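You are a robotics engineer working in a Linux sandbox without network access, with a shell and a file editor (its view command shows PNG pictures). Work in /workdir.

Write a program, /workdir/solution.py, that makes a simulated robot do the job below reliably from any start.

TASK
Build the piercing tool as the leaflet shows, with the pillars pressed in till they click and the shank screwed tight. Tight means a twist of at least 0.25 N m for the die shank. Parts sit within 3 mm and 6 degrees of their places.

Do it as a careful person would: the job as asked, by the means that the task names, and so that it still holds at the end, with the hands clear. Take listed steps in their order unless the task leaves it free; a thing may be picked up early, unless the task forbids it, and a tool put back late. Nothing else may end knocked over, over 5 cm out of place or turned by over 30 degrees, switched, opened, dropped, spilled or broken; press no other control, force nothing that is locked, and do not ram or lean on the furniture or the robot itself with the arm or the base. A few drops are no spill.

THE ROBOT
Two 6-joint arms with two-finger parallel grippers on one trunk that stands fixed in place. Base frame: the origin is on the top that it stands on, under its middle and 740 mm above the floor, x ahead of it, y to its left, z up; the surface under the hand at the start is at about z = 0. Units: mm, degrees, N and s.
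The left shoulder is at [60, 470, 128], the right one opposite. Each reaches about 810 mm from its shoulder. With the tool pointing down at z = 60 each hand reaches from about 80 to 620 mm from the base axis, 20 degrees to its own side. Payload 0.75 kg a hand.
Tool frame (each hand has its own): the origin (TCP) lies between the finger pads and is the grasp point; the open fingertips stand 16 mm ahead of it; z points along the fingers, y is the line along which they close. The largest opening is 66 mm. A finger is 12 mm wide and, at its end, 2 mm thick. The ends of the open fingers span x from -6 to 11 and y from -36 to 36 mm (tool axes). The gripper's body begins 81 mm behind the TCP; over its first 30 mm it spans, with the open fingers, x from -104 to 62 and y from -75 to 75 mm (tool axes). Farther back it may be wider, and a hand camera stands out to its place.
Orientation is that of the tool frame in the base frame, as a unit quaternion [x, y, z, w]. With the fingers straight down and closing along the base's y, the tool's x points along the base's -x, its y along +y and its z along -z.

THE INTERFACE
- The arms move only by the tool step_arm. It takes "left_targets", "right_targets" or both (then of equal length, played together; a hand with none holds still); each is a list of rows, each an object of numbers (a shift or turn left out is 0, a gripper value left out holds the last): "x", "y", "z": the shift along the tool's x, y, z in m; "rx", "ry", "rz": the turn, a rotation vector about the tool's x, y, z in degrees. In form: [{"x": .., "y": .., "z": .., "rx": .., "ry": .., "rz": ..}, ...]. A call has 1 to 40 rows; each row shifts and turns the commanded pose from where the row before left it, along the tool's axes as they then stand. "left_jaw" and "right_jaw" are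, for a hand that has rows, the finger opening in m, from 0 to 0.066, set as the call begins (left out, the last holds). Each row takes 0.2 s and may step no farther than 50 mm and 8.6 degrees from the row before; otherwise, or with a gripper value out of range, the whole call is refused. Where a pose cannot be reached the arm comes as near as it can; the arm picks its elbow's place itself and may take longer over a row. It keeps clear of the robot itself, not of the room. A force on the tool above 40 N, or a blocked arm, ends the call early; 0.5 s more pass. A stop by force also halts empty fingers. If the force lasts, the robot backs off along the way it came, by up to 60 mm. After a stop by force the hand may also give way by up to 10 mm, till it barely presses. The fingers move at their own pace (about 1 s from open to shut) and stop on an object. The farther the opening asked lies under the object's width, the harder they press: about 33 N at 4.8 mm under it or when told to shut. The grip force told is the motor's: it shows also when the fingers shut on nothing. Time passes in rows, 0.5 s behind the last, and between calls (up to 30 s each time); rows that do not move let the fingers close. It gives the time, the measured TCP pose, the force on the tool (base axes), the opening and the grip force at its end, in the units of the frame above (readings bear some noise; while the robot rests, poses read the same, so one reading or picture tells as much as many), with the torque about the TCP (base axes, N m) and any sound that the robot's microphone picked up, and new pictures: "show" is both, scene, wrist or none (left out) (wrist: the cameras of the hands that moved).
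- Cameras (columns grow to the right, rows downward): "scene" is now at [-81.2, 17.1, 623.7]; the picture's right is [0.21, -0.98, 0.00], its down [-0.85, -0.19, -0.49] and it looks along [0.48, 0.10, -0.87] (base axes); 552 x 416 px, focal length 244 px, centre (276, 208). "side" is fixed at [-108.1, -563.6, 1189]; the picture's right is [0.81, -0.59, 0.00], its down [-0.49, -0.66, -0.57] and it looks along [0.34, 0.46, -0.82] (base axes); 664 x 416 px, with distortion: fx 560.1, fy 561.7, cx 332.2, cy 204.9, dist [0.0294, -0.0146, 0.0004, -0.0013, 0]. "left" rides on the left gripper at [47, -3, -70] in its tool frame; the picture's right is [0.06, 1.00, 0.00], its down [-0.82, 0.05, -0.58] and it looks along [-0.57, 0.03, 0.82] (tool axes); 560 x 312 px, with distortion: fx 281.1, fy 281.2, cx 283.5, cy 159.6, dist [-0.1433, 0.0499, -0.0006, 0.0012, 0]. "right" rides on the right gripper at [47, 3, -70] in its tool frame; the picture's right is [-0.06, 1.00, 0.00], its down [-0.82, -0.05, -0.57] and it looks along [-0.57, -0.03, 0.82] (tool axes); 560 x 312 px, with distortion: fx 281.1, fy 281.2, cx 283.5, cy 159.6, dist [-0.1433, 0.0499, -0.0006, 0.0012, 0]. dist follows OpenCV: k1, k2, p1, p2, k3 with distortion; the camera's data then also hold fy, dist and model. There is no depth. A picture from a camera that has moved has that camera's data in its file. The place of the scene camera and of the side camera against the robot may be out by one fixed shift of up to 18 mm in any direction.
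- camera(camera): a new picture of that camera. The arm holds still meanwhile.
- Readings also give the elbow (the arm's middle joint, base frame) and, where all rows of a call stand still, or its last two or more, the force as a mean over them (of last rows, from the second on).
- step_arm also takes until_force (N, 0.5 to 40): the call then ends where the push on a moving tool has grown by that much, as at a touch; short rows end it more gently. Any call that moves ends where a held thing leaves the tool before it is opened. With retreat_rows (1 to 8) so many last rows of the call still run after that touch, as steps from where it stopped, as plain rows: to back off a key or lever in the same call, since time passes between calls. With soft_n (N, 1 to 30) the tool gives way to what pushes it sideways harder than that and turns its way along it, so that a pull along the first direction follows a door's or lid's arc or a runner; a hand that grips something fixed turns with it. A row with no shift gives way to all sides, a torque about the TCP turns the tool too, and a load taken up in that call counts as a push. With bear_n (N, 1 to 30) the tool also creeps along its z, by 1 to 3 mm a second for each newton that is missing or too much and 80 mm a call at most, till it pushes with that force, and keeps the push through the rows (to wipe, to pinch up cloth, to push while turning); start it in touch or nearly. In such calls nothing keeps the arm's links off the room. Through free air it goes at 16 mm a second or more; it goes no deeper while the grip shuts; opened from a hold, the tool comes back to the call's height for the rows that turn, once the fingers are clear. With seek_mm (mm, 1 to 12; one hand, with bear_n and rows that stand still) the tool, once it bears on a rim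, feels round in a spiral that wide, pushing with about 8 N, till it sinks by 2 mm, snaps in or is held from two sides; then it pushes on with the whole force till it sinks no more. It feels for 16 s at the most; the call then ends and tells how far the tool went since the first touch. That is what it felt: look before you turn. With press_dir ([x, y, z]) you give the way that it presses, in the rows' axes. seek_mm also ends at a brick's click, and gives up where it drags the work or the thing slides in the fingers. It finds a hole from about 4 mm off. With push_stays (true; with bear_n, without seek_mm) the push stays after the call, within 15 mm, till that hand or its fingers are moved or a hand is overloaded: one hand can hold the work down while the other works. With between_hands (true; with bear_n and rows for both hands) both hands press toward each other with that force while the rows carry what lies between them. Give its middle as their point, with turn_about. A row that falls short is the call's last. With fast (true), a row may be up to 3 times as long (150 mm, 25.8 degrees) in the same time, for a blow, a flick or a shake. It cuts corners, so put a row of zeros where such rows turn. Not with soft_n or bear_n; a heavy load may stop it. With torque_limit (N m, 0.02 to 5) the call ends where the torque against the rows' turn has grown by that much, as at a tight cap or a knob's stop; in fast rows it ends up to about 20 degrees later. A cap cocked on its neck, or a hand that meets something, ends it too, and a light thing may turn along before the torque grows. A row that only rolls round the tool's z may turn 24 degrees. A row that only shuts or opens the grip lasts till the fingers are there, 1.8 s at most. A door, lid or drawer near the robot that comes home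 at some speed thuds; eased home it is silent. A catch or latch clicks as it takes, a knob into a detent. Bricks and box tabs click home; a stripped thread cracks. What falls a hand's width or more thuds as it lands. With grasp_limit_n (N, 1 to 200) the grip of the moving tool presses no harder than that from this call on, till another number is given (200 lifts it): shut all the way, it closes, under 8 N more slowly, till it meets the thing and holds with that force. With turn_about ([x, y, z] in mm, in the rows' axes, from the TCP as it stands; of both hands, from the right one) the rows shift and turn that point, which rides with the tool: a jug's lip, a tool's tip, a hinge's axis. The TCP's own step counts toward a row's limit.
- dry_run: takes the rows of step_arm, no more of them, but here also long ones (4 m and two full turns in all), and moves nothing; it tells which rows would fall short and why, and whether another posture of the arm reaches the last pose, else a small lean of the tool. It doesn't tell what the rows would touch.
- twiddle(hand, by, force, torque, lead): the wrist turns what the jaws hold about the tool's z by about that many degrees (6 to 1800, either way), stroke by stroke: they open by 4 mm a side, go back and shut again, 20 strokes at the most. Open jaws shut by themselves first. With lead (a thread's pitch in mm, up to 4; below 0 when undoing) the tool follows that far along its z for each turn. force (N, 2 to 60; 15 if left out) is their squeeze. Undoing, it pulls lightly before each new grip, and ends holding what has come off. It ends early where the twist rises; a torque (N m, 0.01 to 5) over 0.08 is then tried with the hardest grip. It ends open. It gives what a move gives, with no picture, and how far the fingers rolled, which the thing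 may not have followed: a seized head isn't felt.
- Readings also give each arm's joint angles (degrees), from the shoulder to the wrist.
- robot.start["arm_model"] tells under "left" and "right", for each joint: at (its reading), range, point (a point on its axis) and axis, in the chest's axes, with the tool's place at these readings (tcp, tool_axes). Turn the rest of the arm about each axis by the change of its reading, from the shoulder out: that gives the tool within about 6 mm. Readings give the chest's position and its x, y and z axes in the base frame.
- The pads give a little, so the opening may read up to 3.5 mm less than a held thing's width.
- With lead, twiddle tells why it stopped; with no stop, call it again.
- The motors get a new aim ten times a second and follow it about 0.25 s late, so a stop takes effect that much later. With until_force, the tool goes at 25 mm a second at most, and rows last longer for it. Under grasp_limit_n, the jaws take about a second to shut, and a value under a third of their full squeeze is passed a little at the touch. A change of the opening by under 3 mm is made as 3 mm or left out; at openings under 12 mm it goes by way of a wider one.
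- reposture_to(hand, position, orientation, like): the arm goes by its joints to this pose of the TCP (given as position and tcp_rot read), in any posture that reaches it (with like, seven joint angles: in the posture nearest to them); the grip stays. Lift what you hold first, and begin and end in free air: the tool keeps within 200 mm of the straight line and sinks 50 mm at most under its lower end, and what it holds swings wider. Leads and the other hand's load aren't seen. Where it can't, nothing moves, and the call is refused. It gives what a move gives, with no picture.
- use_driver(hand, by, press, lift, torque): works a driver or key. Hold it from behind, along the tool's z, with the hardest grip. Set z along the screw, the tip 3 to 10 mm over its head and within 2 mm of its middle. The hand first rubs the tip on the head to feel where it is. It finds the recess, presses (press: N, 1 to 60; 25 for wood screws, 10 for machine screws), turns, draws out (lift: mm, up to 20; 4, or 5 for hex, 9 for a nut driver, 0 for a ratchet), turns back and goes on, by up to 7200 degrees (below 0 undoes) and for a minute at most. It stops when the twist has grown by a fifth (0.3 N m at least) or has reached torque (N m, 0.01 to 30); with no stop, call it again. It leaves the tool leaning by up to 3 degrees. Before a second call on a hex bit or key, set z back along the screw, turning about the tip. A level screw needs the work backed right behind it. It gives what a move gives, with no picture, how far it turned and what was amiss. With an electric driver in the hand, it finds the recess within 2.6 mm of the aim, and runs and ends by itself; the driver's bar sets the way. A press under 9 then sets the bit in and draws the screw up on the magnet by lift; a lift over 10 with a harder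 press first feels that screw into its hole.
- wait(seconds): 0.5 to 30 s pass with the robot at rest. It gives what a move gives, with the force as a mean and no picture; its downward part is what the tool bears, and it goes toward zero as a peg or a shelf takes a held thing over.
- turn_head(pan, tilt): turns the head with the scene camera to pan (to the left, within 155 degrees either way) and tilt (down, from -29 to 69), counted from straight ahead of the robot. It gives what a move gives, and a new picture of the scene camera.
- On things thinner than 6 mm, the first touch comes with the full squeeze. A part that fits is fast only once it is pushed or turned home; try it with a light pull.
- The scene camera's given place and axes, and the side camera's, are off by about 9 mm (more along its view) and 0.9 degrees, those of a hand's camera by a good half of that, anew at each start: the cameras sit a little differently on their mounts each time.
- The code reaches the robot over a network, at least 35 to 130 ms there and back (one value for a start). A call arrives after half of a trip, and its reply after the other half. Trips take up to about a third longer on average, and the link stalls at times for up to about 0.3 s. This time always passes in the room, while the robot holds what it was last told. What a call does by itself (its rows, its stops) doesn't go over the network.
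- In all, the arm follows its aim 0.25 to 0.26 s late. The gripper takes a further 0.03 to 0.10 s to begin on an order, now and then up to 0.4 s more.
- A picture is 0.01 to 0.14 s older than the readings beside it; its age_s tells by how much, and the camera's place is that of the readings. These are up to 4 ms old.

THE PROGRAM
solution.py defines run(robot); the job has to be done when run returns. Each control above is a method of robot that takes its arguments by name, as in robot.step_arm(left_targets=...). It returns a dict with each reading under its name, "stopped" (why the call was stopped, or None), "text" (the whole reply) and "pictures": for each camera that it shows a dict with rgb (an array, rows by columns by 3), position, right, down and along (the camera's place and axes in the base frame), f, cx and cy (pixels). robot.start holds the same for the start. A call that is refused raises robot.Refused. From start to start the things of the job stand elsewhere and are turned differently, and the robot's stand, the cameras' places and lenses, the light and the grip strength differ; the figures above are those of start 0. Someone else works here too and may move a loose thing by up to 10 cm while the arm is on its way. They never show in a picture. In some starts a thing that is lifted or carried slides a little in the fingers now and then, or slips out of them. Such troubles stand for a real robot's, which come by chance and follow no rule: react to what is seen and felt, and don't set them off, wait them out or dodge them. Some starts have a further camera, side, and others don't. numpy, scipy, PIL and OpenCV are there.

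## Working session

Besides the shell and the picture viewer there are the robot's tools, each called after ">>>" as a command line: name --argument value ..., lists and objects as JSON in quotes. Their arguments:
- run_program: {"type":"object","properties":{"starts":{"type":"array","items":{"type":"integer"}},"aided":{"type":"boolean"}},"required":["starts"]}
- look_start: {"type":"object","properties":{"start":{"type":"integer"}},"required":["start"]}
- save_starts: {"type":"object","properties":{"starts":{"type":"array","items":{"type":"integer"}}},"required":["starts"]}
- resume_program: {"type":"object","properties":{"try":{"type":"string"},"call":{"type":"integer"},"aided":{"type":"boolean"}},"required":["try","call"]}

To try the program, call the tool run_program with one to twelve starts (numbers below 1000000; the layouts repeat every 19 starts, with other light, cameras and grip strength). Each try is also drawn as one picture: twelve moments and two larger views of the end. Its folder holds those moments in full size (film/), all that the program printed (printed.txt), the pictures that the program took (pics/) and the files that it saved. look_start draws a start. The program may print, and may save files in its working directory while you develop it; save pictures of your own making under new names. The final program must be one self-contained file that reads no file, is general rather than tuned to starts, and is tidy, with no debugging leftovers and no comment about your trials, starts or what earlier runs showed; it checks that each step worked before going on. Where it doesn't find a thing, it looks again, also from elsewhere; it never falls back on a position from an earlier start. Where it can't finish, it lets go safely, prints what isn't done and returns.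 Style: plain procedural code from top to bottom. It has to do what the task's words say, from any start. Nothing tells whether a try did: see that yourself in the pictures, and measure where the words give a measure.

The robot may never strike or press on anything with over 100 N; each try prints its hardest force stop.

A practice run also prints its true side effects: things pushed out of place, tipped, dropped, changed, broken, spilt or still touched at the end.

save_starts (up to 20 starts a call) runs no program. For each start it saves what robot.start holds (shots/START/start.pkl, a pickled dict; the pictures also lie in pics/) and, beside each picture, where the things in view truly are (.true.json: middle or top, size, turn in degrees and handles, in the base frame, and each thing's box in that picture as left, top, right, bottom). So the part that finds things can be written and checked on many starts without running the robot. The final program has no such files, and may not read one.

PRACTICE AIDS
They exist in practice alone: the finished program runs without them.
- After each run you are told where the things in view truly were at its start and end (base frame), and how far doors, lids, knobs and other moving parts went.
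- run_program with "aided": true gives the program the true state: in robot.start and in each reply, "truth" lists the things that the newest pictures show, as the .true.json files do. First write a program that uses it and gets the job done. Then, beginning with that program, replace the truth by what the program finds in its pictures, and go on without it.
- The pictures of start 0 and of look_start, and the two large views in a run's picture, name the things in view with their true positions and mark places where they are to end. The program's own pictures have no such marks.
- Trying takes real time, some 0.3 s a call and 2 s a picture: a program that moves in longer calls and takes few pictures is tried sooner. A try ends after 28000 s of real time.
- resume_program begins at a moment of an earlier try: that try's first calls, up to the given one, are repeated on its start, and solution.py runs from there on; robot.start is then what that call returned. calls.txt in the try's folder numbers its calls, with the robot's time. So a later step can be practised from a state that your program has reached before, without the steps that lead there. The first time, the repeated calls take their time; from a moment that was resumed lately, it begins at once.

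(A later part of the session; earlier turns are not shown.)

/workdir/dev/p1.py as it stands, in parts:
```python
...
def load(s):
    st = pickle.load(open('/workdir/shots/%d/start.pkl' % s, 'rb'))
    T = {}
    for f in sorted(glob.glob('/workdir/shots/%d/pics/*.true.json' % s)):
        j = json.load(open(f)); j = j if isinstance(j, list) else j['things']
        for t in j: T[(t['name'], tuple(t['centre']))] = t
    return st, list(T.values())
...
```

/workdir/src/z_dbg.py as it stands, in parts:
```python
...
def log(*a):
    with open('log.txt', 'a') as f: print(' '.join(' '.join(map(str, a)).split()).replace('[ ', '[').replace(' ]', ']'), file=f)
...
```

>>> run_program --starts '[0,4,7,10,12,6]' --aided true

```text
start 0: the program ran to its end; ended at 578 s after 271 calls; force stops 1, the hardest at 41 N; side effects: none; picture: runs/019_start0/film.png
truly, at the start (base frame, mm): die shoe middle [358.0, 71.0, 12.0], turned -94.0 degrees; die block middle [142.0, 210.0, 8.0], turned -36.0 degrees; stripper bridge middle [462.0, 282.0, 9.0], turned -111.0 degrees; punch plate middle [204.0, -118.0, 17.0], turned 91.0 degrees; dowel pin middle [354.0, -63.0, 31.0], turned -93.0 degrees; die button middle [375.0, 265.0, 11.0], turned -149.0 degrees; die spring middle [250.0, 112.0, 20.0], turned -110.0 degrees; pillar bush middle [469.0, -263.0, 12.0], turned 47.0 degrees; piercing punch middle [259.0, -99.0, 19.0], turned 97.0 degrees; dowel pin middle [352.0, -109.0, 31.0], turned -93.0 degrees; die button middle [402.0, -205.0, 11.0], turned -166.0 degrees; die spring middle [238.0, 202.0, 20.0], turned 84.0 degrees; pillar bush middle [483.0, 6.0, 12.0], turned 105.0 degrees; piercing punch middle [499.0, 104.0, 19.0], turned -38.0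 degrees; die shank middle [228.0, 466.0, 21.0], turned -21.0 degrees; guide pillar middle [402.0, -65.0, 56.0], turned -93.0 degrees
truly, at the end (base frame, mm): die shoe middle [358.0, 71.0, 12.0], turned -94.0 degrees; die block middle [357.0, 71.0, 32.0], turned -94.0 degrees; stripper bridge middle [358.0, 71.0, 49.0], turned -94.0 degrees; punch plate middle [204.0, -118.0, 17.0], turned 91.0 degrees; dowel pin middle [348.0, 104.0, 35.0], turned -108.0 degrees; die button middle [359.0, 86.0, 37.0], turned -172.0 degrees; die spring middle [250.0, 112.0, 20.0], turned -110.0 degrees; pillar bush middle [469.0, -263.0, 12.0], turned 47.0 degrees; piercing punch middle [259.0, -99.0, 19.0], turned 97.0 degrees; dowel pin middle [367.0, 38.0, 35.0], turned -61.0 degrees; die spring middle [238.0, 202.0, 20.0], turned 84.0 degrees; pillar bush middle [483.0, 6.0, 12.0], turned 105.0 degrees; piercing punch middle [499.0, 104.0, 19.0], turned -38.0 degrees; die shank middle [228.0, 466.0, 21.0], turned -21.0 degrees; guide pillar middle [363.0, 135.0, 54.0], turned -82.0 degrees; guide pillar middle [353.0, 7.0, 54.0], turned -80.0 degrees

start 4: the program ran to its end; ended at 593 s after 281 calls; force stops 2, the hardest at 42 N; side effects: pd shoe is still touched; picture: runs/019_start4/film.png
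truly, at the start (base frame, mm): die shoe middle [359.0, 74.0, 12.0], turned -92.0 degrees; die block middle [215.0, 290.0, 8.0], turned -34.0 degrees; stripper bridge middle [398.0, 355.0, 9.0], turned -43.0 degrees; punch plate middle [152.0, 24.0, 17.0], turned 161.0 degrees; dowel pin middle [385.0, -84.0, 31.0], turned -98.0 degrees; die button middle [151.0, 103.0, 11.0], turned -36.0 degrees; die spring middle [417.0, 225.0, 20.0], turned -20.0 degrees; pillar bush middle [487.0, -4.0, 12.0], turned -126.0 degrees; piercing punch middle [354.0, 282.0, 19.0], turned -83.0 degrees; dowel pin middle [379.0, -130.0, 31.0], turned -98.0 degrees; die button middle [438.0, 68.0, 11.0], turned 71.0 degrees; die spring middle [485.0, 62.0, 20.0], turned 160.0 degrees; pillar bush middle [270.0, -218.0, 12.0], turned -71.0 degrees; piercing punch middle [195.0, -78.0, 19.0], turned 178.0 degrees; die shank middle [373.0, 450.0, 21.0], turned 163.0 degrees; guide pillar middle [432.0, -90.0, 56.0], turned -98.0 degrees
truly, at the end (base frame, mm): die shoe middle [353.0, 79.0, 27.0], turned -91.0 degrees; die block middle [353.0, 76.0, 47.0], turned -90.0 degrees; stripper bridge middle [354.0, 72.0, 63.0], turned -91.0 degrees; punch plate middle [224.0, -46.0, 17.0], turned 161.0 degrees; dowel pin middle [342.0, 106.0, 59.0], turned -81.0 degrees; die button middle [353.0, 60.0, 47.0], turned -29.0 degrees; die spring middle [417.0, 225.0, 20.0], turned -20.0 degrees; pillar bush middle [487.0, -4.0, 12.0], turned -126.0 degrees; piercing punch middle [354.0, 282.0, 19.0], turned -83.0 degrees; dowel pin middle [365.0, 43.0, 44.0], turned -67.0 degrees; die button middle [353.0, 89.0, 54.0], turned 13.0 degrees; die spring middle [485.0, 62.0, 20.0], turned 160.0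 degrees; pillar bush middle [270.0, -218.0, 12.0], turned -71.0 degrees; piercing punch middle [195.0, -78.0, 19.0], turned 178.0 degrees; die shank middle [373.0, 450.0, 21.0], turned 163.0 degrees; guide pillar middle [252.0, 14.0, 15.0], turned -150.0 degrees

start 7: the program ran to its end; ended at 688 s after 317 calls; force stops 2, the hardest at 44 N; side effects: none; picture: runs/019_start7/film.png
truly, at the start (base frame, mm): die shoe middle [381.0, 56.0, 12.0], turned -78.0 degrees; die block middle [346.0, 390.0, 8.0], turned 86.0 degrees; stripper bridge middle [161.0, 140.0, 9.0], turned -154.0 degrees; punch plate middle [153.0, 20.0, 17.0], turned 30.0 degrees; dowel pin middle [427.0, -146.0, 31.0], turned -92.0 degrees; die button middle [218.0, -175.0, 11.0], turned -83.0 degrees; die spring middle [416.0, 222.0, 20.0], turned -110.0 degrees; pillar bush middle [294.0, -233.0, 12.0], turned -164.0 degrees; piercing punch middle [356.0, -78.0, 19.0], turned 165.0 degrees; dowel pin middle [426.0, -192.0, 31.0], turned -92.0 degrees; die button middle [473.0, -262.0, 11.0], turned 80.0 degrees; die spring middle [474.0, 417.0, 20.0], turned 39.0 degrees; pillar bush middle [272.0, -121.0, 12.0], turned -22.0 degrees; piercing punch middle [403.0, -329.0, 19.0], turned -28.0 degrees; die shank middle [188.0, 341.0, 21.0], turned -147.0 degrees; guide pillar middle [475.0, -148.0, 56.0], turned -92.0 degrees
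truly, at the end (base frame, mm): die shoe middle [381.0, 56.0, 12.0], turned -78.0 degrees; die block middle [386.0, 305.0, 8.0], turned 84.0 degrees; stripper bridge middle [381.0, 58.0, 51.0], turned -79.0 degrees; punch plate middle [153.0, 20.0, 17.0], turned 30.0 degrees; dowel pin middle [399.0, 28.0, 36.0], turned -67.0 degrees; die button middle [386.0, 37.0, 35.0], turned -48.0 degrees; die spring middle [416.0, 222.0, 20.0], turned -110.0 degrees; pillar bush middle [294.0, -233.0, 12.0], turned -164.0 degrees; piercing punch middle [356.0, -78.0, 19.0], turned 165.0 degrees; dowel pin middle [363.0, 86.0, 35.0], turned -90.0 degrees; die button middle [380.0, 65.0, 35.0], turned -178.0 degrees; die spring middle [474.0, 417.0, 20.0], turned 39.0 degrees; pillar bush middle [272.0, -121.0, 12.0], turned -22.0 degrees; piercing punch middle [403.0, -329.0, 19.0], turned -28.0 degrees; die shank middle [188.0, 341.0, 21.0], turned -147.0 degrees; guide pillar middle [367.0, 118.0, 54.0], turned -56.0 degrees

start 10: the program ran to its end; ended at 635 s after 297 calls; force stops 1, the hardest at 42 N; side effects: none; picture: runs/019_start10/film.png
truly, at the start (base frame, mm): die shoe middle [387.0, 62.0, 12.0], turned 64.0 degrees; die block middle [121.0, 8.0, 8.0], turned 99.0 degrees; stripper bridge middle [303.0, 219.0, 9.0], turned -166.0 degrees; punch plate middle [263.0, 80.0, 17.0], turned -90.0 degrees; dowel pin middle [422.0, -123.0, 31.0], turned -97.0 degrees; die button middle [221.0, 297.0, 11.0], turned 51.0 degrees; die spring middle [321.0, 411.0, 20.0], turned -25.0 degrees; pillar bush middle [560.0, -216.0, 12.0], turned -90.0 degrees; piercing punch middle [428.0, -69.0, 19.0], turned 96.0 degrees; dowel pin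 middle [417.0, -168.0, 31.0], turned -97.0 degrees; die button middle [193.0, -39.0, 11.0], turned 39.0 degrees; die spring middle [363.0, 309.0, 20.0], turned -145.0 degrees; pillar bush middle [279.0, -74.0, 12.0], turned -4.0 degrees; piercing punch middle [496.0, 69.0, 19.0], turned 100.0 degrees; die shank middle [176.0, 154.0, 21.0], turned 57.0 degrees; guide pillar middle [470.0, -128.0, 56.0], turned -97.0 degrees
truly, at the end (base frame, mm): die shoe middle [387.0, 62.0, 12.0], turned 64.0 degrees; die block middle [387.0, 63.0, 32.0], turned 65.0 degrees; stripper bridge middle [387.0, 62.0, 50.0], turned 64.0 degrees; punch plate middle [263.0, 80.0, 17.0], turned -90.0 degrees; dowel pin middle [384.0, 28.0, 35.0], turned -82.0 degrees; die button middle [393.0, 76.0, 35.0], turned 63.0 degrees; die spring middle [321.0, 411.0, 20.0], turned -25.0 degrees; pillar bush middle [560.0, -216.0, 12.0], turned -90.0 degrees; piercing punch middle [428.0, -69.0, 19.0], turned 96.0 degrees; dowel pin middle [390.0, 96.0, 35.0], turned -67.0 degrees; die button middle [381.0, 49.0, 39.0], turned 63.0 degrees; die spring middle [363.0, 309.0, 20.0], turned -145.0 degrees; pillar bush middle [279.0, -74.0, 12.0], turned -4.0 degrees; piercing punch middle [496.0, 69.0, 19.0], turned 100.0 degrees; die shank middle [176.0, 154.0, 21.0], turned 57.0 degrees; guide pillar middle [359.0, 4.0, 54.0], turned -75.0 degrees

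start 12: the program ran to its end; ended at 596 s after 276 calls; force stops 3, the hardest at 42 N; side effects: none; picture: runs/019_start12/film.png
truly, at the start (base frame, mm): die shoe middle [355.0, 27.0, 12.0], turned 24.0 degrees; die block middle [267.0, 344.0, 8.0], turned -67.0 degrees; stripper bridge middle [415.0, 257.0, 9.0], turned -161.0 degrees; punch plate middle [158.0, -36.0, 17.0], turned -88.0 degrees; dowel pin middle [405.0, -108.0, 31.0], turned -79.0 degrees; die button middle [507.0, 62.0, 11.0], turned 48.0 degrees; die spring middle [388.0, 167.0, 20.0], turned 160.0 degrees; pillar bush middle [479.0, -233.0, 12.0], turned 7.0 degrees; piercing punch middle [508.0, -27.0, 19.0], turned -177.0 degrees; dowel pin middle [414.0, -153.0, 31.0], turned -79.0 degrees; die button middle [232.0, 169.0, 11.0], turned 107.0 degrees; die spring middle [449.0, 378.0, 20.0], turned 2.0 degrees; pillar bush middle [238.0, -88.0, 12.0], turned -156.0 degrees; piercing punch middle [406.0, -225.0, 19.0], turned -137.0 degrees; die shank middle [288.0, 195.0, 21.0], turned 5.0 degrees; guide pillar middle [452.0, -99.0, 56.0], turned -79.0 degrees
truly, at the end (base frame, mm): die shoe middle [355.0, 27.0, 12.0], turned 23.0 degrees; die block middle [353.0, 27.0, 32.0], turned 23.0 degrees; stripper bridge middle [351.0, 28.0, 55.0], turned -157.0 degrees; punch plate middle [158.0, -36.0, 17.0], turned -88.0 degrees; dowel pin middle [328.0, 4.0, 37.0], turned -55.0 degrees; die button middle [340.0, 21.0, 35.0], turned -4.0 degrees; die spring middle [388.0, 167.0, 20.0], turned 160.0 degrees; pillar bush middle [479.0, -233.0, 12.0], turned 7.0 degrees; piercing punch middle [508.0, -27.0, 19.0], turned -177.0 degrees; dowel pin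 middle [378.0, 51.0, 35.0], turned -77.0 degrees; die button middle [368.0, 31.0, 46.0], turned 96.0 degrees; die spring middle [449.0, 378.0, 20.0], turned 2.0 degrees; pillar bush middle [238.0, -88.0, 12.0], turned -156.0 degrees; die shank middle [295.0, 124.0, 21.0], turned 4.0 degrees; guide pillar middle [296.0, 1.0, 54.0], turned -120.0 degrees; guide pillar middle [413.0, 52.0, 54.0], turned -92.0 degrees

start 6: the program ran to its end; ended at 871 s after 396 calls; force stops 2, the hardest at 43 N; side effects: none; picture: runs/019_start6/film.png
truly, at the start (base frame, mm): die shoe middle [198.0, 206.0, 12.0], turned -26.0 degrees; die block middle [438.0, 435.0, 8.0], turned -119.0 degrees; stripper bridge middle [367.0, 256.0, 9.0], turned 85.0 degrees; punch plate middle [120.0, -102.0, 17.0], turned 110.0 degrees; dowel pin middle [345.0, -145.0, 31.0], turned -77.0 degrees; die button middle [419.0, 95.0, 11.0], turned 38.0 degrees; die spring middle [355.0, 139.0, 20.0], turned -73.0 degrees; pillar bush middle [200.0, -275.0, 12.0], turned 39.0 degrees; piercing punch middle [454.0, -32.0, 19.0], turned -119.0 degrees; dowel pin middle [355.0, -190.0, 31.0], turned -77.0 degrees; die button middle [378.0, 345.0, 11.0], turned 127.0 degrees; die spring middle [245.0, 348.0, 20.0], turned 171.0 degrees; pillar bush middle [387.0, -23.0, 12.0], turned -109.0 degrees; piercing punch middle [292.0, 1.0, 19.0], turned 80.0 degrees; die shank middle [357.0, 49.0, 21.0], turned -53.0 degrees; guide pillar middle [392.0, -135.0, 56.0], turned -77.0 degrees
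truly, at the end (base frame, mm): die shoe middle [198.0, 206.0, 12.0], turned -26.0 degrees; die block middle [198.0, 206.0, 32.0], turned 154.0 degrees; stripper bridge middle [198.0, 207.0, 49.0], turned 154.0 degrees; punch plate middle [120.0, -102.0, 17.0], turned 110.0 degrees; dowel pin middle [164.0, 210.0, 35.0], turned -37.0 degrees; die spring middle [355.0, 139.0, 20.0], turned -73.0 degrees; pillar bush middle [200.0, -275.0, 12.0], turned 39.0 degrees; piercing punch middle [454.0, -32.0, 19.0], turned -119.0 degrees; dowel pin middle [232.0, 203.0, 36.0], turned -24.0 degrees; die button middle [184.0, 214.0, 35.0], turned 109.0 degrees; die spring middle [245.0, 348.0, 20.0], turned 171.0 degrees; pillar bush middle [387.0, -23.0, 12.0], turned -109.0 degrees; piercing punch middle [292.0, 1.0, 19.0], turned 80.0 degrees; die shank middle [430.0, 54.0, 21.0], turned -53.0 degrees; guide pillar middle [256.0, 179.0, 54.0], turned -13.0 degrees; guide pillar middle [141.0, 234.0, 54.0], turned 9.0 degrees
```

```bash
cd /workdir; for s in 0 4 7 10 12 6; do echo "--- $s"; grep -E "^placed|CLICK|CHEAT|set down|  ! " runs/019_start$s/log.txt | cut -c1-170; done
```

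```text
--- 0
placed dowel tilt 8 h 10.7 [32.01 12.01 10.66] err [-0.2 0.7 0.7] z 10 tilt 0/0.1
placed dowel tilt 16 h 10.1 [-32.02 -12.02 3.46] err [-0.7 -0.6 -6.6] z 10 tilt 2/2.8
placed block tilt 0 h 24.6 [-0.19 -0.08 23.53] err [-0.2 -0.1 -0.5] z 24 tilt 0/0.3 yaw -1.0/-0.1
placed button tilt 0 h 25.8 [-15.04 -0.01 25.71] err [-0.2 -0. -0.3] z 26 tilt 1/0.8
placed button tilt 16 h 25.5 [15.03 -0.02 25.68] err [-0.7 0.8 0.7] z 25 tilt 0/2.1
placed bridge tilt 0 h 40.5 [0.12 -0.01 40.19] err [0.1 -0. -0.6] z 40 tilt 0/0.2 yaw 0.0/0.3
placed pillar tilt 0 h -18.4 [64.03 0.05 5.13] ?
placed pillar tilt 16 h -44.2 [-64. -0.01 5.7] err [-1.3 -1. 1.7] z 4 tilt 0/1.8
--- 4
placed dowel tilt 8 h 10.4 [32.02 12. 10.25] err [0.7 -0.4 0.2] z 10 tilt 1/0.9
placed dowel tilt 24 h 10.3 [-32.02 -12.01 7.56] err [1. -0.3 -6.5] z 14 tilt 4/1.7
placed block tilt 0 h 23.5 [0.18 -0. 24.33] err [0.3 0. 0.3] z 24 tilt 0/0.6 yaw 0.0/0.1
placed button tilt 0 h 25.7 [15.01 -0.01 25.33] err [-0.1 -0.6 1.3] z 24 tilt 0/0.6
placed button tilt 0 h 25.7 [-14.96 -0.01 27.2] err [0.2 -0.6 1.2] z 26 tilt 1/0.8
placed bridge tilt 0 h 40.5 [0.19 -0.19 40.43] err [1.3 -0.2 -0.3] z 40 tilt 0/0.7 yaw 0.0/0.0
placed pillar tilt 8 h -17.3 [63.99 0.01 7.13] ?
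set down ?
placed pillar tilt 0 h -31.8 [-64. 0. 6.] ?
--- 7
placed dowel tilt 16 h 10.0 [32.04 12.02 11.84] err [-0.4 -0.1 -1.2] z 13 tilt 5/2.3
placed dowel tilt 16 h 10.2 [-32.03 -11.99 13.79] err [-0.4 0.3 0.8] z 12 tilt 3/2.0
placed block tilt 0 h 24.5 [0. 0. 24.] ?
placed button tilt 16 h 26.3 [15.07 0.08 21.36] err [-3. -0.7 -2.7] z 24 tilt 0/3.4
placed button tilt 24 h 26.6 [-15. 0. 24.] err [-6. -0.9 0.] z 24 tilt 0/0.0
placed bridge tilt 0 h 39.6 [0. 0. 40.] err [3.1 -4.7 -15.8] z 39 tilt 25/0.0 yaw -1.0/0.0
placed pillar tilt 8 h -17.0 [64.01 0.02 6.66] ?
set down err [-0.2 -0.9 0.] z 0 tilt 0/0.0
placed pillar tilt 0 h -17.7 [-63.95 -0.05 8.16] err [-1.2 0.8 4.2] z 4 tilt 0/0.9
--- 10
placed dowel tilt 8 h 11.2 [-32. -12. 10.23] err [-0.2 0.1 0.2] z 10 tilt 0/0.4
placed dowel tilt 24 h 10.7 [32. 11.94 10.61] err [-0.1 -0.3 0.6] z 10 tilt 0/0.5
placed block tilt 0 h 23.9 [0.01 -0.07 24.11] err [0. 0.1 0.1] z 24 tilt 0/1.3 yaw 0.0/-0.0
placed button tilt 8 h 26.3 [-15.01 -0.03 29.46] err [-0.7 0.2 0.5] z 28 tilt 3/0.3
placed button tilt 0 h 25.8 [15.03 -0. 25.59] err [-0.4 0.4 1.6] z 24 tilt 1/1.7
placed bridge tilt 0 h 41.4 [-0.22 0.12 41.8] err [-0.1 0.2 0.1] z 40 tilt 2/0.8 yaw 0.0/-0.1
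placed pillar tilt 0 h -16.3 [-64.01 -0.09 5.33] err [-0.5 1.1 1.3] z 4 tilt 0/0.5
set down ?
placed pillar tilt 0 h -18.6 [64. -0.07 4.26] ?
--- 12
placed dowel tilt 0 h 10.1 [-32.02 -11.98 11.38] err [0.3 -0.3 -0.6] z 12 tilt 1/0.6
placed dowel tilt 16 h 10.2 [32. 12. 10.59] err [0.3 0.2 -0.4] z 10 tilt 1/0.8
placed block tilt 0 h 24.4 [-0.07 -0.12 23.73] err [0.4 0.7 -0.3] z 24 tilt 0/0.9 yaw 0.0/0.1
placed button tilt 0 h 24.9 [15.06 -0.02 22.76] err [2.4 2.4 -12.3] z 32 tilt 26/2.5
placed button tilt 8 h 24.4 [-15.03 -0.02 24.56] err [0.9 -0.6 0.6] z 24 tilt 0/1.1
placed bridge tilt 0 h 47.3 [-0.23 0.08 47.23] err [0.8 -0.5 -0.6] z 43 tilt 6/5.8 yaw 0.0/0.4
placed pillar tilt 0 h -18.3 [-63.96 0.08 5.02] err [0.2 -1.2 1.] z 4 tilt 0/0.1
placed pillar tilt 24 h -16.6 [64.02 -0.04 5.83] err [0.1 0.6 1.8] z 4 tilt 0/0.9
--- 6
set down err [-0.2 -2.1 0.] z 0 tilt 0/0.0
placed dowel tilt 0 h 10.3 [31.99 11.94 10.15] err [0.4 -0.3 -1.8] z 11 tilt 0/0.6
set down err [-0.7 -2. 0.] z 0 tilt 0/0.0
placed dowel tilt 0 h 9.9 [-32.02 -12.05 9.82] err [0.2 -0.6 -0.2] z 10 tilt 0/0.4
placed block tilt 0 h 24.3 [-0.07 0.15 23.78] err [0.4 -0.8 -0.2] z 24 tilt 0/0.5 yaw 0.0/-0.2
placed button tilt 0 h 26.0 [14.96 0.04 27.51] err [0.5 -0.2 -0.5] z 27 tilt 1/0.6
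placed button tilt 0 h 27.0 [-15.05 0.06 24.9] err [0.5 -0.7 0.9] z 24 tilt 0/3.1
placed bridge tilt 0 h 40.6 [-0.07 0.04 40.43] err [0.4 -0.9 -0.3] z 40 tilt 0/0.4 yaw 0.0/0.1
set down err [-0.3 -1.3 0.] z 0 tilt 0/0.0
placed pillar tilt 0 h -18.0 [64.03 -0.01 3.4] err [0.4 -1.1 -0.6] z 4 tilt 0/0.4
set down err [0.1 -1.9 0.] z 0 tilt 0/0.0
placed pillar tilt 0 h -17.8 [-63.99 0.01 3.91] err [-0.4 -0.2 -0.1] z 4 tilt 0/0.1
```

```bash
cd /workdir; f(){ sed -E 's/ w ([0-9.]+)/ w\1/; s/(shoe|rack|block|bridge|plate|shank|spring|bush|punch):[0-9./]+ ?//g' | cut -c1-150; }; awk '/==== pillar/{c++} c==1' runs/019_start0/log.txt | f | sed -n 12,60p; echo; grep -c . runs/019_start0/log.txt; python - <<'EOF'
import pickle
L=pickle.load(open('/workdir/runs/019_start0/log.pkl','rb'))
for e in L:
    r=e['r']
    if r.get('stopped') or 'ound' in r['text'] or 'click' in r['text']: print(e['n'], {k:v for k,v in r.items() if k not in ('text','truth') and not k.startswith(('left','right','chest'))}, r['text'][-200:])
EOF
```

```text
207 r n2 [400. -108. 64.] miss [1. -0.6 0.1] F [5. -0. -1.] w35.7
208 r n2 [399. -108. 64.] miss [0.1 -0.3 0.1] F [4. -0. -1.] w35.7
closed 17.1
210 r n7 [398. -109. 90.] miss [-0.3 0.4 0.4] F [1. -0. -3.] w17.1 push -1.0
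211 LOOK r [-0. 0.1 0.5 0. -0. -0.] ? pillar:0.53/6.7/0.7
lifted [-0.01 -0.65 0.14 -0.24 -0.35 -0.] 17.1
212 r n21 miss [-0.6 2. 1.9] F [-1. -0. -1.] w17.1 foot [63.7 -2.2 43.9] ?
213 LOOK r [-0.1 0.2 -0.6 -0.1 -0. 0.1] ? pillar:0.57/1.5/0.3 
214 r n4 miss [-0.4 -1.4 -0.7] F [-2. -0. -2.] w17.1 foot [65.2 0.9 32.3] ?
215 LOOK r [0.1 -0.2 -0.2 -0. 0. -0.] ? pillar:0.60/1.3/0.3 
216 r n4 miss [0.2 0.5 1.4] F [0. 1. -0.] w17.1 foot [63.6 -0.2 29.4] ?
217 r n5 miss [-0.1 -0.1 -2.5] F [2. -1. -2.] w17.1 push 0.0 foot [64.2 -0.1 20.5] ?
218 r n10 miss [-0.5 -0.3 -4.5] F [-4. -0. -3.] w17.1 push 1.0 foot [65. -0.1 13.6] ?
threaded
219 r n10 miss [-0.1 -0.4 -2.5] F [6. -1. -2.] w17.1 push 1.0 foot [64.5 0.3 7.1] ?
220 r n10 miss [0.2 0.1 2.9] F [3. -0. 2.] w17.1 push 1.0 foot [63.6 0.2 6.1] ?
221 r n10 miss [-0.5 0.2 1.5] F [-3. 2. -2.] w17.1 push 3.0 foot [64.2 -0.2 6.] ?
222 r n10 miss [-0.2 0.2 1.3] F [-1. 1. 7.] w17.1 push 5.0 foot [64.2 -0.1 5.8] ?
223 r n10 miss [-0.3 0.2 1.4] F [1. 0. 10.] w17.1 push 7.0 foot [64.3 -0.2 5.7] ?
224 r n10 miss [-0.7 0.1 0.4] F [-1. -1. 8.] w17.1 push 10.0 foot [64.7 -0.3 5.7] ?
225 r n10 miss [-0.8 -0.7 0.] F [1. -0. 16.] w17.1 push 14.0 foot [65.4 0.5 5.2] ?
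! 226 step_arm {'heard': 'snap'}
226 r n10 miss [-0.5 -0.7 -3.6] F [1. 1. 16.] w17.1 push 18.0 foot [65.5 0.4 1.2] ?
227 r n10 miss [-1.9 -1.1 -5.7] F [7. 1. 18.] w17.1 push 22.0 foot [67.5 0.2 -5.] ?
228 r n10 miss [-2.1 -1.2 -10.] F [4. 0. 18.] w17.1 push 26.0 foot [70. 0.1 -15.4] ?
229 r n10 miss [-0.6 -0.7 -2.5] F [5. -0. 30.] w17.1 push 30.0 foot [70.2 0.5 -18.3] ?
230 r n10 [351. 3. 39.] miss [-2.9 -1.5 0.3] F [0. -1. 38.] w16.4 push 34.0
232 r n11 [353. 4. 112.] miss [0.3 1.2 0.5] F [-6. 1. -0.] w26.6
233 LOOK r [-0. -0.1 0.2 0. -0. -0.] dowel:0.85/0.4/0.2 pillar:0.75/10.5/0.4 
placed pillar tilt 0 h -18.4 [64.03 0.05 5.13] ?
SNAP 233 pillar

299
262 {'stopped': 'stopped in row 5 (left hand): the held thing left the tool; the commanded pose is now the measured one', 'time': 559.5, 'head pan, tilt': [12.2, 60.9], 'stopped in row 5 (left hand)': 'the held thing left the tool; the commanded pose is now the measured one'} 7.9]
chest axes: [[1.0, 0.0, 0.0], [0.0, 1.0, 0.0], [0.0, 0.0, 1.0]]
head pan, tilt: [12.2, 60.9]
stopped in row 5 (left hand): the held thing left the tool; the commanded pose is now the measured one
267 {'stopped': 'stopped in row 12 (left hand): the force on the tool passed its limit at 41 N (the readings are from after the stop); the commanded pose is now the measured one', 'time': 572.5, 'head pan, tilt': [12.2, 60.9], 'stops so far': '1, the hardest at 41 N', 'stopped in row 12 (left hand)': 'the force on the tool passed its limit at 41 N (the readings are from after the stop); the commanded pose is now the measured one'} 9]
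stops so far: 1, the hardest at 41 N
stopped in row 12 (left hand): the force on the tool passed its limit at 41 N (the readings are from after the stop); the commanded pose is now the measured one
```

```bash
cd /workdir; for s in 0 4 7 10 12 6; do echo "--- $s"; grep -E -B1 -A1 "heard" runs/019_start$s/log.txt | grep -v "^--" | sed -E 's/ w [0-9.]+//; s/err \[[^]]*\] //; s/step_arm //' | cut -c1-120; done
```

```text
--- 0
225 r n10 miss [-0.8 -0.7 0.] F [1. -0. 16.] push 14.0 foot [65.4 0.5 5.2] ?
! 226 {'heard': 'snap'}
226 r n10 miss [-0.5 -0.7 -3.6] F [1. 1. 16.] push 18.0 foot [65.5 0.4 1.2] ?
259 l n10 miss [0.7 -0.5 0.6] F [2. -1. 5.] push 3.0 foot [-63.2 0.3 3.6] z 5 tilt 2/0.1
! 260 {'heard': 'snap'}
260 l n10 miss [-0.8 0.4 -2.1] F [4. -1. 12.] push 10.0 foot [-65.5 -0.2 1.] z 4 tilt 0/0.6
--- 4
214 r n10 miss [-1.9 -0.1 -0.2] F [-1. 0. 16.] push 14.0 foot [66.2 -0.5 5.9] ?
! 215 {'heard': 'snap'}
215 r n10 miss [-1.9 -1.2 -6.] F [4. 1. 16.] push 18.0 foot [67.8 -0.1 -0.5] ?
217 r n10 [356. 3. 40.] miss [-4.7 -1.9 -5.8] F [1. 0. 23.] push 26.0
! 218 {'heard': 'pop'}
218 r n10 [355. -2. 40.] miss [-5.3 -1.8 0.5] F [-2. 1. 34.] push 30.0
! 219 {'stopped': 'stopped in row 9 (right hand): the force on the tool passed its limit at 40 N (the readings are from 
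! 220 reposture_to {'stops so far': '1, the hardest at 40 N'}
--- 7
238 r n10 miss [-0.6 0.4 1.3] F [-3. 1. 10.] push 7.0 foot [64.7 -0.3 5.9] ?
! 239 {'heard': 'snap'}
239 r n10 miss [-1.5 -1.1 -3.4] F [0. 1. 9.] push 10.0 foot [66.6 -0.2 2.1] ?
295 l n10 miss [-0.3 0. 0.5] F [3. 0. 11.] push 7.0 foot [-64.2 0.1 20.2] z 4 tilt 0/0.6
! 296 {'heard': 'snap', 'stops so far': '1, the hardest at 44 N'}
296 l n10 miss [-0.7 0.9 -0.] F [2. 1. 10.] push 7.0 foot [-65. 0.7 18.7] z 4 tilt 0/0.6
--- 10
230 r n10 miss [-0.8 0.4 0.] F [0. 0. 18.] push 14.0 foot [-65. 1. 4.3] z 5 tilt 2/0.8
! 231 {'heard': 'snap'}
231 r n10 miss [-1.3 -0.2 -8.] F [3. -1. 16.] push 18.0 foot [-65.9 0.8 -4.1] z 4 tilt 0/1.2
284 l n10 miss [0.6 0.4 1.5] F [-3. -2. 8.] push 5.0 foot [64. -0.8 7.] ?
! 285 {'heard': 'snap', 'stops so far': '1, the hardest at 42 N'}
285 l n10 miss [0.4 0.2 0.6] F [1. 1. 8.] push 7.0 foot [64.2 -0.7 6.2] ?
--- 12
231 r n10 miss [1.2 -0.6 0.4] F [1. 2. 13.] push 10.0 foot [-62.1 0. 5.1] z 5 tilt 2/0.9
! 232 {'heard': 'snap'}
232 r n10 miss [0.4 -0.8 -4.5] F [3. 1. 14.] push 14.0 foot [-62.5 -0.8 0.1] z 4 tilt 0/1.1
264 r n10 miss [-0.4 0.5 1.2] F [4. 0. 11.] push 7.0 foot [63.1 0.5 4.6] z 5 tilt 1/0.7
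! 265 {'heard': 'snap', 'stops so far': '1, the hardest at 42 N'}
265 r n10 miss [-0.9 1. -2.2] F [6. -1. 13.] push 10.0 foot [61.9 1. 1.9] z 4 tilt 0/1.5
--- 6
324 l n10 miss [-0. -0.5 1.4] F [0. 0. 12.] push 7.0 foot [63.8 -0.5 4.8] z 5 tilt 1/0.3
! 325 {'heard': 'snap'}
325 l n10 miss [0. -0.1 -0.7] F [1. 2. 12.] push 10.0 foot [63.8 -0.2 3.7] z 4 tilt 0/0.5
384 l n10 miss [1.1 -0.4 1.5] F [-1. -0. 11.] push 3.0 foot [-63.5 -0.8 4.9] z 5 tilt 1/0.2
! 385 {'heard': 'snap', 'stops so far': '1, the hardest at 42 N'}
385 l n10 miss [0.3 0. 0.1] F [-0. 1. 11.] push 5.0 foot [-63.7 -0.2 3.5] z 4 tilt 0/0.1
```

```bash
cd /workdir; f(){ sed -E 's/ w ([0-9.]+)//; s/(shoe|rack|block|bridge|plate|shank|spring|bush|punch|pillar):[0-9./]+ ?//g' | cut -c1-150; }; echo S7; awk '/==== dowel/{c++} /==== block/{c=0} c>=1' runs/019_start7/log.txt | f | grep -E "foot|placed|====|LOOK.*err"; echo S4;  awk '/==== dowel/{c++} /==== block/{c=0} c==2' runs/019_start4/log.txt | f | grep -E "foot|placed|====|LOOK.*err"
```

```text
S7
==== dowel right 16 1.4 t 52.8
29 LOOK r [0. 0. 0.1 0. -0. 0.] err [0.4 -1.1 -0.2] z 33 tilt 0/0.7 dowel:0.92/2.7/0.5 dowel:0.78/0.8/0.3 
30 r n19 miss [0.7 0.9 0.2] F [0. -0. 1.] foot [30.7 12. 42.2] err [0.6 -0.1 0.2] z 42 tilt 0/0.3
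31 LOOK r [-0.1 0.6 0.3 -0. 0.1 -0.1] err [0.2 -0.4 0.8] z 41 tilt 0/0.3 dowel:0.58/0.7/0.2
32 r n4 miss [0.3 -0.6 0.3] F [1. -1. 1.] foot [32.2 12.6 33.3] err [0.9 -0.2 0.3] z 33 tilt 0/0.1
33 LOOK r [-0.1 0.1 0.1 0. 0. 0.] err [-0.1 0. 1.1] z 32 tilt 0/0.1 dowel:0.66/0.6/0.4
34 r n4 miss [-0.4 0.5 -3.4] F [1. -0. 1.] foot [32. 11.3 24.6] err [-0.2 -0.2 0.6] z 24 tilt 1/0.2
35 r n3 miss [-0.5 1.1 -2.1] F [-3. 0. -1.] foot [31.4 10.7 25.9] err [-0.5 0.3 0.9] z 25 tilt 1/0.4
36 r n2 miss [0.2 0.4 0.3] F [-5. -1. -1.] foot [31.6 12. 28.3] err [0.2 -0.7 0.3] z 28 tilt 1/0.3
37 r n4 miss [-0.6 -0.1 0.1] F [-0. 0. 1.] push 0.0 foot [32.4 11.6 23.1] err [0.3 0.2 1.1] z 22 tilt 1/0.4
38 r n10 miss [-0.1 0.2 1.1] F [3. 0. 0.] push 1.0 foot [31.8 12. 21.7] err [-0.4 -0.5 0.7] z 21 tilt 0/0.3
39 r n10 miss [-0. 0.3 -0.3] F [3. 1. 2.] push 3.0 foot [31.8 11.9 19.9] err [-0.2 0.3 0.9] z 19 tilt 0/0.1
40 r n10 miss [0. 0.1 1.4] F [3. -0. -0.] push 1.0 foot [31.8 12. 19.4] err [-0.3 0.3 0.4] z 19 tilt 0/0.2
41 r n10 miss [-0.2 0.1 0.5] F [3. 0. 2.] push 3.0 foot [32. 11.7 18.5] err [-0. 0.1 0.5] z 18 tilt 0/0.2
42 r n10 miss [0.8 0.7 3.6] F [4. -0. 2.] push 1.0 foot [30.8 12.2 18.2] err [-0.2 0.3 0.2] z 18 tilt 1/0.4
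43 r n10 miss [-0.1 -0.3 0.8] F [3. -0. 3.] push 3.0 foot [32.3 11.9 17.4] err [0.2 0.3 0.4] z 17 tilt 0/0.2
44 r n10 miss [-0.5 0. 0.1] F [1. 1. 10.] push 5.0 foot [32.5 11.6 16.] err [0.3 -0.1 -1.] z 16 tilt 1/0.1
45 r n10 miss [-1.1 -0.1 -0.] F [0. -0. 9.] push 5.0 foot [32.9 11.1 14.5] err [0.7 -0.5 -1.5] z 15 tilt 2/0.2
46 r n10 miss [-2. 0.2 0.2] F [-1. 1. 9.] push 5.0 foot [33.4 10.2 13.2] err [0.2 -1.1 -1.8] z 15 tilt 3/0.5
47 r n10 miss [-1.9 -0.1 0.6] F [-3. 1. 9.] push 5.0 foot [33.9 9.9 12.3] err [0.5 -1.3 -1.7] z 14 tilt 4/0.7
48 r n10 miss [-1.3 0.1 0.3] F [-1. 0. 7.] push 5.0 foot [33.6 10.1 11.1] err [0.3 -1.3 -2.9] z 13 tilt 4/0.5
49 r n10 miss [-2.2 -0.3 0.] F [-3. -1. 8.] push 5.0 foot [34.6 9.7 10.] err [1.2 -1.6 -3.] z 13 tilt 5/1.0
placed dowel tilt 16 h 10.0 [32.04 12.02 11.84] err [-0.4 -0.1 -1.2] z 13 tilt 5/2.3
==== dowel right 16 2.2 t 124.5
63 LOOK r [0. 0.2 -0.1 -0. 0. -0.] err [1. -1.7 -0.3] z 33 tilt 1/0.7 dowel:0.74/2.7/1.2 button:0.85/0.6/0.2
64 r n27 miss [-0.8 -0.2 -0.3] F [-6. -0. -1.] foot [-31.2 -12.4 41.7] err [-0.1 -0.6 0.7] z 41 tilt 0/0.1
65 LOOK r [-0.2 0.1 0.2 0. 0. 0.1] err [-0.4 -0.5 0.6] z 41 tilt 0/0.0 dowel:0.78/2.2/1.9 dowel:0.58/0.7/0.3
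66 r n4 miss [-0.2 0.8 -2.5] F [6. 1. -1.] foot [-32.5 -12.9 30.5] err [-0.1 -0.2 0.5] z 30 tilt 0/0.2
67 LOOK r [0.3 0. -0. 0. -0. -0.] err [0.1 -0.3 0.5] z 30 tilt 0/0.2 dowel:0.77/1.1/0.5 dowel:0.73/0.6/0.5
68 r n3 miss [-1.3 0.2 -4.] F [-1. 1. 0.] foot [-31. -13.1 24.] err [-0.7 0. -0.] z 23 tilt 1/0.4
69 r n3 miss [0. -1.1 -1.] F [-7. 0. -0.] foot [-31.3 -11.3 27.] err [-0.4 -0.3 1.] z 26 tilt 1/0.5
70 r n2 miss [-0.6 1.4 -1.5] F [7. -1. -0.] foot [-32.4 -13.5 26.5] err [-0.1 -0.8 0.5] z 26 tilt 1/0.5
71 r n3 miss [-1.2 0.2 -0.3] F [-6. 0. -6.] push 0.0 foot [-31. -13.1 22.7] err [0.2 -0.1 0.7] z 22 tilt 2/0.7
72 r n10 miss [0.9 0.1 2.1] F [6. 1. 4.] push 1.0 foot [-32.9 -11.4 22.3] err [-0.7 0.3 0.3] z 21 tilt 2/0.3
73 r n10 miss [0.9 0.1 -1.5] F [6. -1. 7.] push 3.0 foot [-32.7 -11.6 19.3] err [-0.6 0.2 0.3] z 19 tilt 1/0.4
74 r n10 miss [1.4 0.1 1.] F [7. 0. 3.] push 1.0 foot [-33.3 -11.2 19.] err [-1.1 0.5 0.] z 18 tilt 2/0.5
75 r n10 miss [1.4 0.1 0.2] F [7. 1. 6.] push 3.0 foot [-33.4 -11.2 18.2] err [-0.2 0.3 0.2] z 18 tilt 3/0.5
76 r n10 miss [1.7 -0.2 3.7] F [6. -1. 4.] push 1.0 foot [-33.9 -10.4 17.9] err [-0.7 -0.1 -0.1] z 17 tilt 4/0.9
77 r n10 miss [1.3 -0.4 0.5] F [7. 0. 6.] push 3.0 foot [-33.9 -10.4 16.9] err [-0.4 0.9 -0.1] z 17 tilt 4/1.0
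78 r n10 miss [1.3 -0.1 0.6] F [5. 0. 4.] push 3.0 foot [-33.8 -10.6 16.] err [-0.4 0.8 0.] z 16 tilt 4/0.7
79 r n10 miss [0.7 0.1 0.6] F [5. -0. 5.] push 3.0 foot [-33.1 -11.3 15.1] err [-0.8 0.3 -0.9] z 15 tilt 3/0.5
80 r n10 miss [1.5 -0.2 0.9] F [5. 1. 6.] push 3.0 foot [-33.1 -10.9 14.5] err [-0.8 0.7 -0.5] z 15 tilt 3/0.5
81 r n10 miss [1. -0. -0.2] F [3. 0. 8.] push 5.0 foot [-32.9 -11.3 12.8] err [-0.5 0.3 -1.2] z 14 tilt 3/0.6
82 r n10 miss [0.9 -0.2 0.3] F [-2. 1. 6.] push 5.0 foot [-32.6 -11.5 11.6] err [-0.3 0.1 -2.4] z 13 tilt 2/0.5
83 r n10 miss [1.1 0.1 0.1] F [4. -0. 9.] push 5.0 foot [-33. -11.2 10.2] err [-0.7 0.4 -2.8] z 12 tilt 3/0.5
placed dowel tilt 16 h 10.2 [-32.03 -11.99 13.79] err [-0.4 0.3 0.8] z 12 tilt 3/2.0
S4
==== dowel left 24 2.7 t 108.3
57 LOOK l [-0.1 0.3 -0.1 -0. -0. -0.1] err [1.2 0.1 0.2] z 33 tilt 1/1.1 dowel:0.83/2.4/1.3 
58 l n27 miss [-0.7 0.3 -0.3] F [0. -0. 1.] foot [-32.8 -12.4 41.7] err [0.8 -0.1 0.7] z 41 tilt 1/0.2
59 LOOK l [0.5 -0.1 -0.1 -0.1 0.1 0.1] err [0.3 -0.6 0.4] z 41 tilt 1/0.2 dowel:0.85/0.7/0.4 button:0.59/0.3/0.2
60 l n4 miss [-0.1 0.4 0.4] F [0. 0. 1.] foot [-32.5 -11.8 33.4] err [0.2 -0.6 0.4] z 33 tilt 1/0.3
61 LOOK l [-0.2 -0.1 0. 0. -0. 0.1] err [0.3 -0.7 0.3] z 33 tilt 1/0.2 dowel:0.84/0.6/0.1 
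62 l n4 miss [-0.7 -0.9 -0.6] F [0. 1. 1.] foot [-32.1 -13.1 27.4] err [0.7 -1. 0.4] z 27 tilt 1/0.4
63 l n2 miss [0.7 -1.1 -0.1] F [-4. -1. -0.] foot [-30.6 -12.5 28.] err [0. -0.4 -0.] z 28 tilt 1/0.2
64 l n2 miss [-0.1 -1.3 -0.7] F [3. -0. -3.] foot [-31.3 -13.1 27.3] err [0.4 -0.9 0.3] z 27 tilt 1/0.3
65 l n4 miss [-0.6 -0.2 0.2] F [1. -1. 0.] push 0.0 foot [-32.2 -12.3 23.2] err [0.5 -0.2 0.2] z 23 tilt 0/0.1
66 l n10 miss [0. 0.3 1.1] F [-2. 1. 4.] push 1.0 foot [-32. -11.7 21.9] err [0.6 -0.6 -0.1] z 22 tilt 0/0.2
67 l n10 miss [-0.2 0.7 -0.6] F [0. 1. 5.] push 3.0 foot [-32.4 -11.6 19.8] err [0. -0.5 -0.2] z 20 tilt 0/0.4
68 l n10 miss [-0.1 0.7 1.3] F [-2. -0. 6.] push 1.0 foot [-32.2 -11.5 19.3] err [0.1 -0.4 0.3] z 19 tilt 1/0.7
69 l n10 miss [-0.1 0.4 0.5] F [0. 1. 4.] push 3.0 foot [-32.2 -11.8 18.5] err [0.2 -0.7 0.5] z 18 tilt 0/0.6
70 l n10 miss [1. 0.4 3.5] F [-3. -0. 6.] push 1.0 foot [-31.4 -10.6 18.] err [1.1 0.3 -0.] z 18 tilt 1/0.8
71 l n10 miss [-0.5 0.2 0.8] F [-1. -0. 5.] push 3.0 foot [-32.3 -12. 17.3] err [0.1 0.1 -0.7] z 17 tilt 0/0.5
72 l n10 miss [-0.4 0. 0.1] F [0. 1. 11.] push 5.0 foot [-32.2 -12.3 15.9] err [0.2 -0.1 -1.1] z 17 tilt 0/0.5
73 l n10 miss [-1.1 0.2 0.4] F [-0. 1. 12.] push 5.0 foot [-32.8 -12.6 14.8] err [0.6 -0.4 -1.2] z 16 tilt 2/0.5
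74 l n10 miss [-1.7 0. 0.2] F [-0. 0. 8.] push 5.0 foot [-33.3 -13.3 13.4] err [0.2 -1. -1.6] z 15 tilt 2/0.5
75 l n10 miss [-1.6 0.3 0.5] F [-0. -1. 7.] push 5.0 foot [-33.6 -13. 12.4] err [-0. -0.7 -2.6] z 15 tilt 2/0.3
76 l n10 miss [-1.8 -0.4 0.6] F [-0. 1. 9.] push 5.0 foot [-33.5 -13.6 11.5] err [0. -1.3 -3.5] z 14 tilt 3/0.3
77 l n10 miss [-2. -0.2 0.3] F [-1. 1. 8.] push 5.0 foot [-33.8 -14. 10.3] err [-0.2 -1.6 -3.7] z 14 tilt 4/0.4
placed dowel tilt 24 h 10.3 [-32.02 -12.01 7.56] err [1. -0.3 -6.5] z 14 tilt 4/1.7
```

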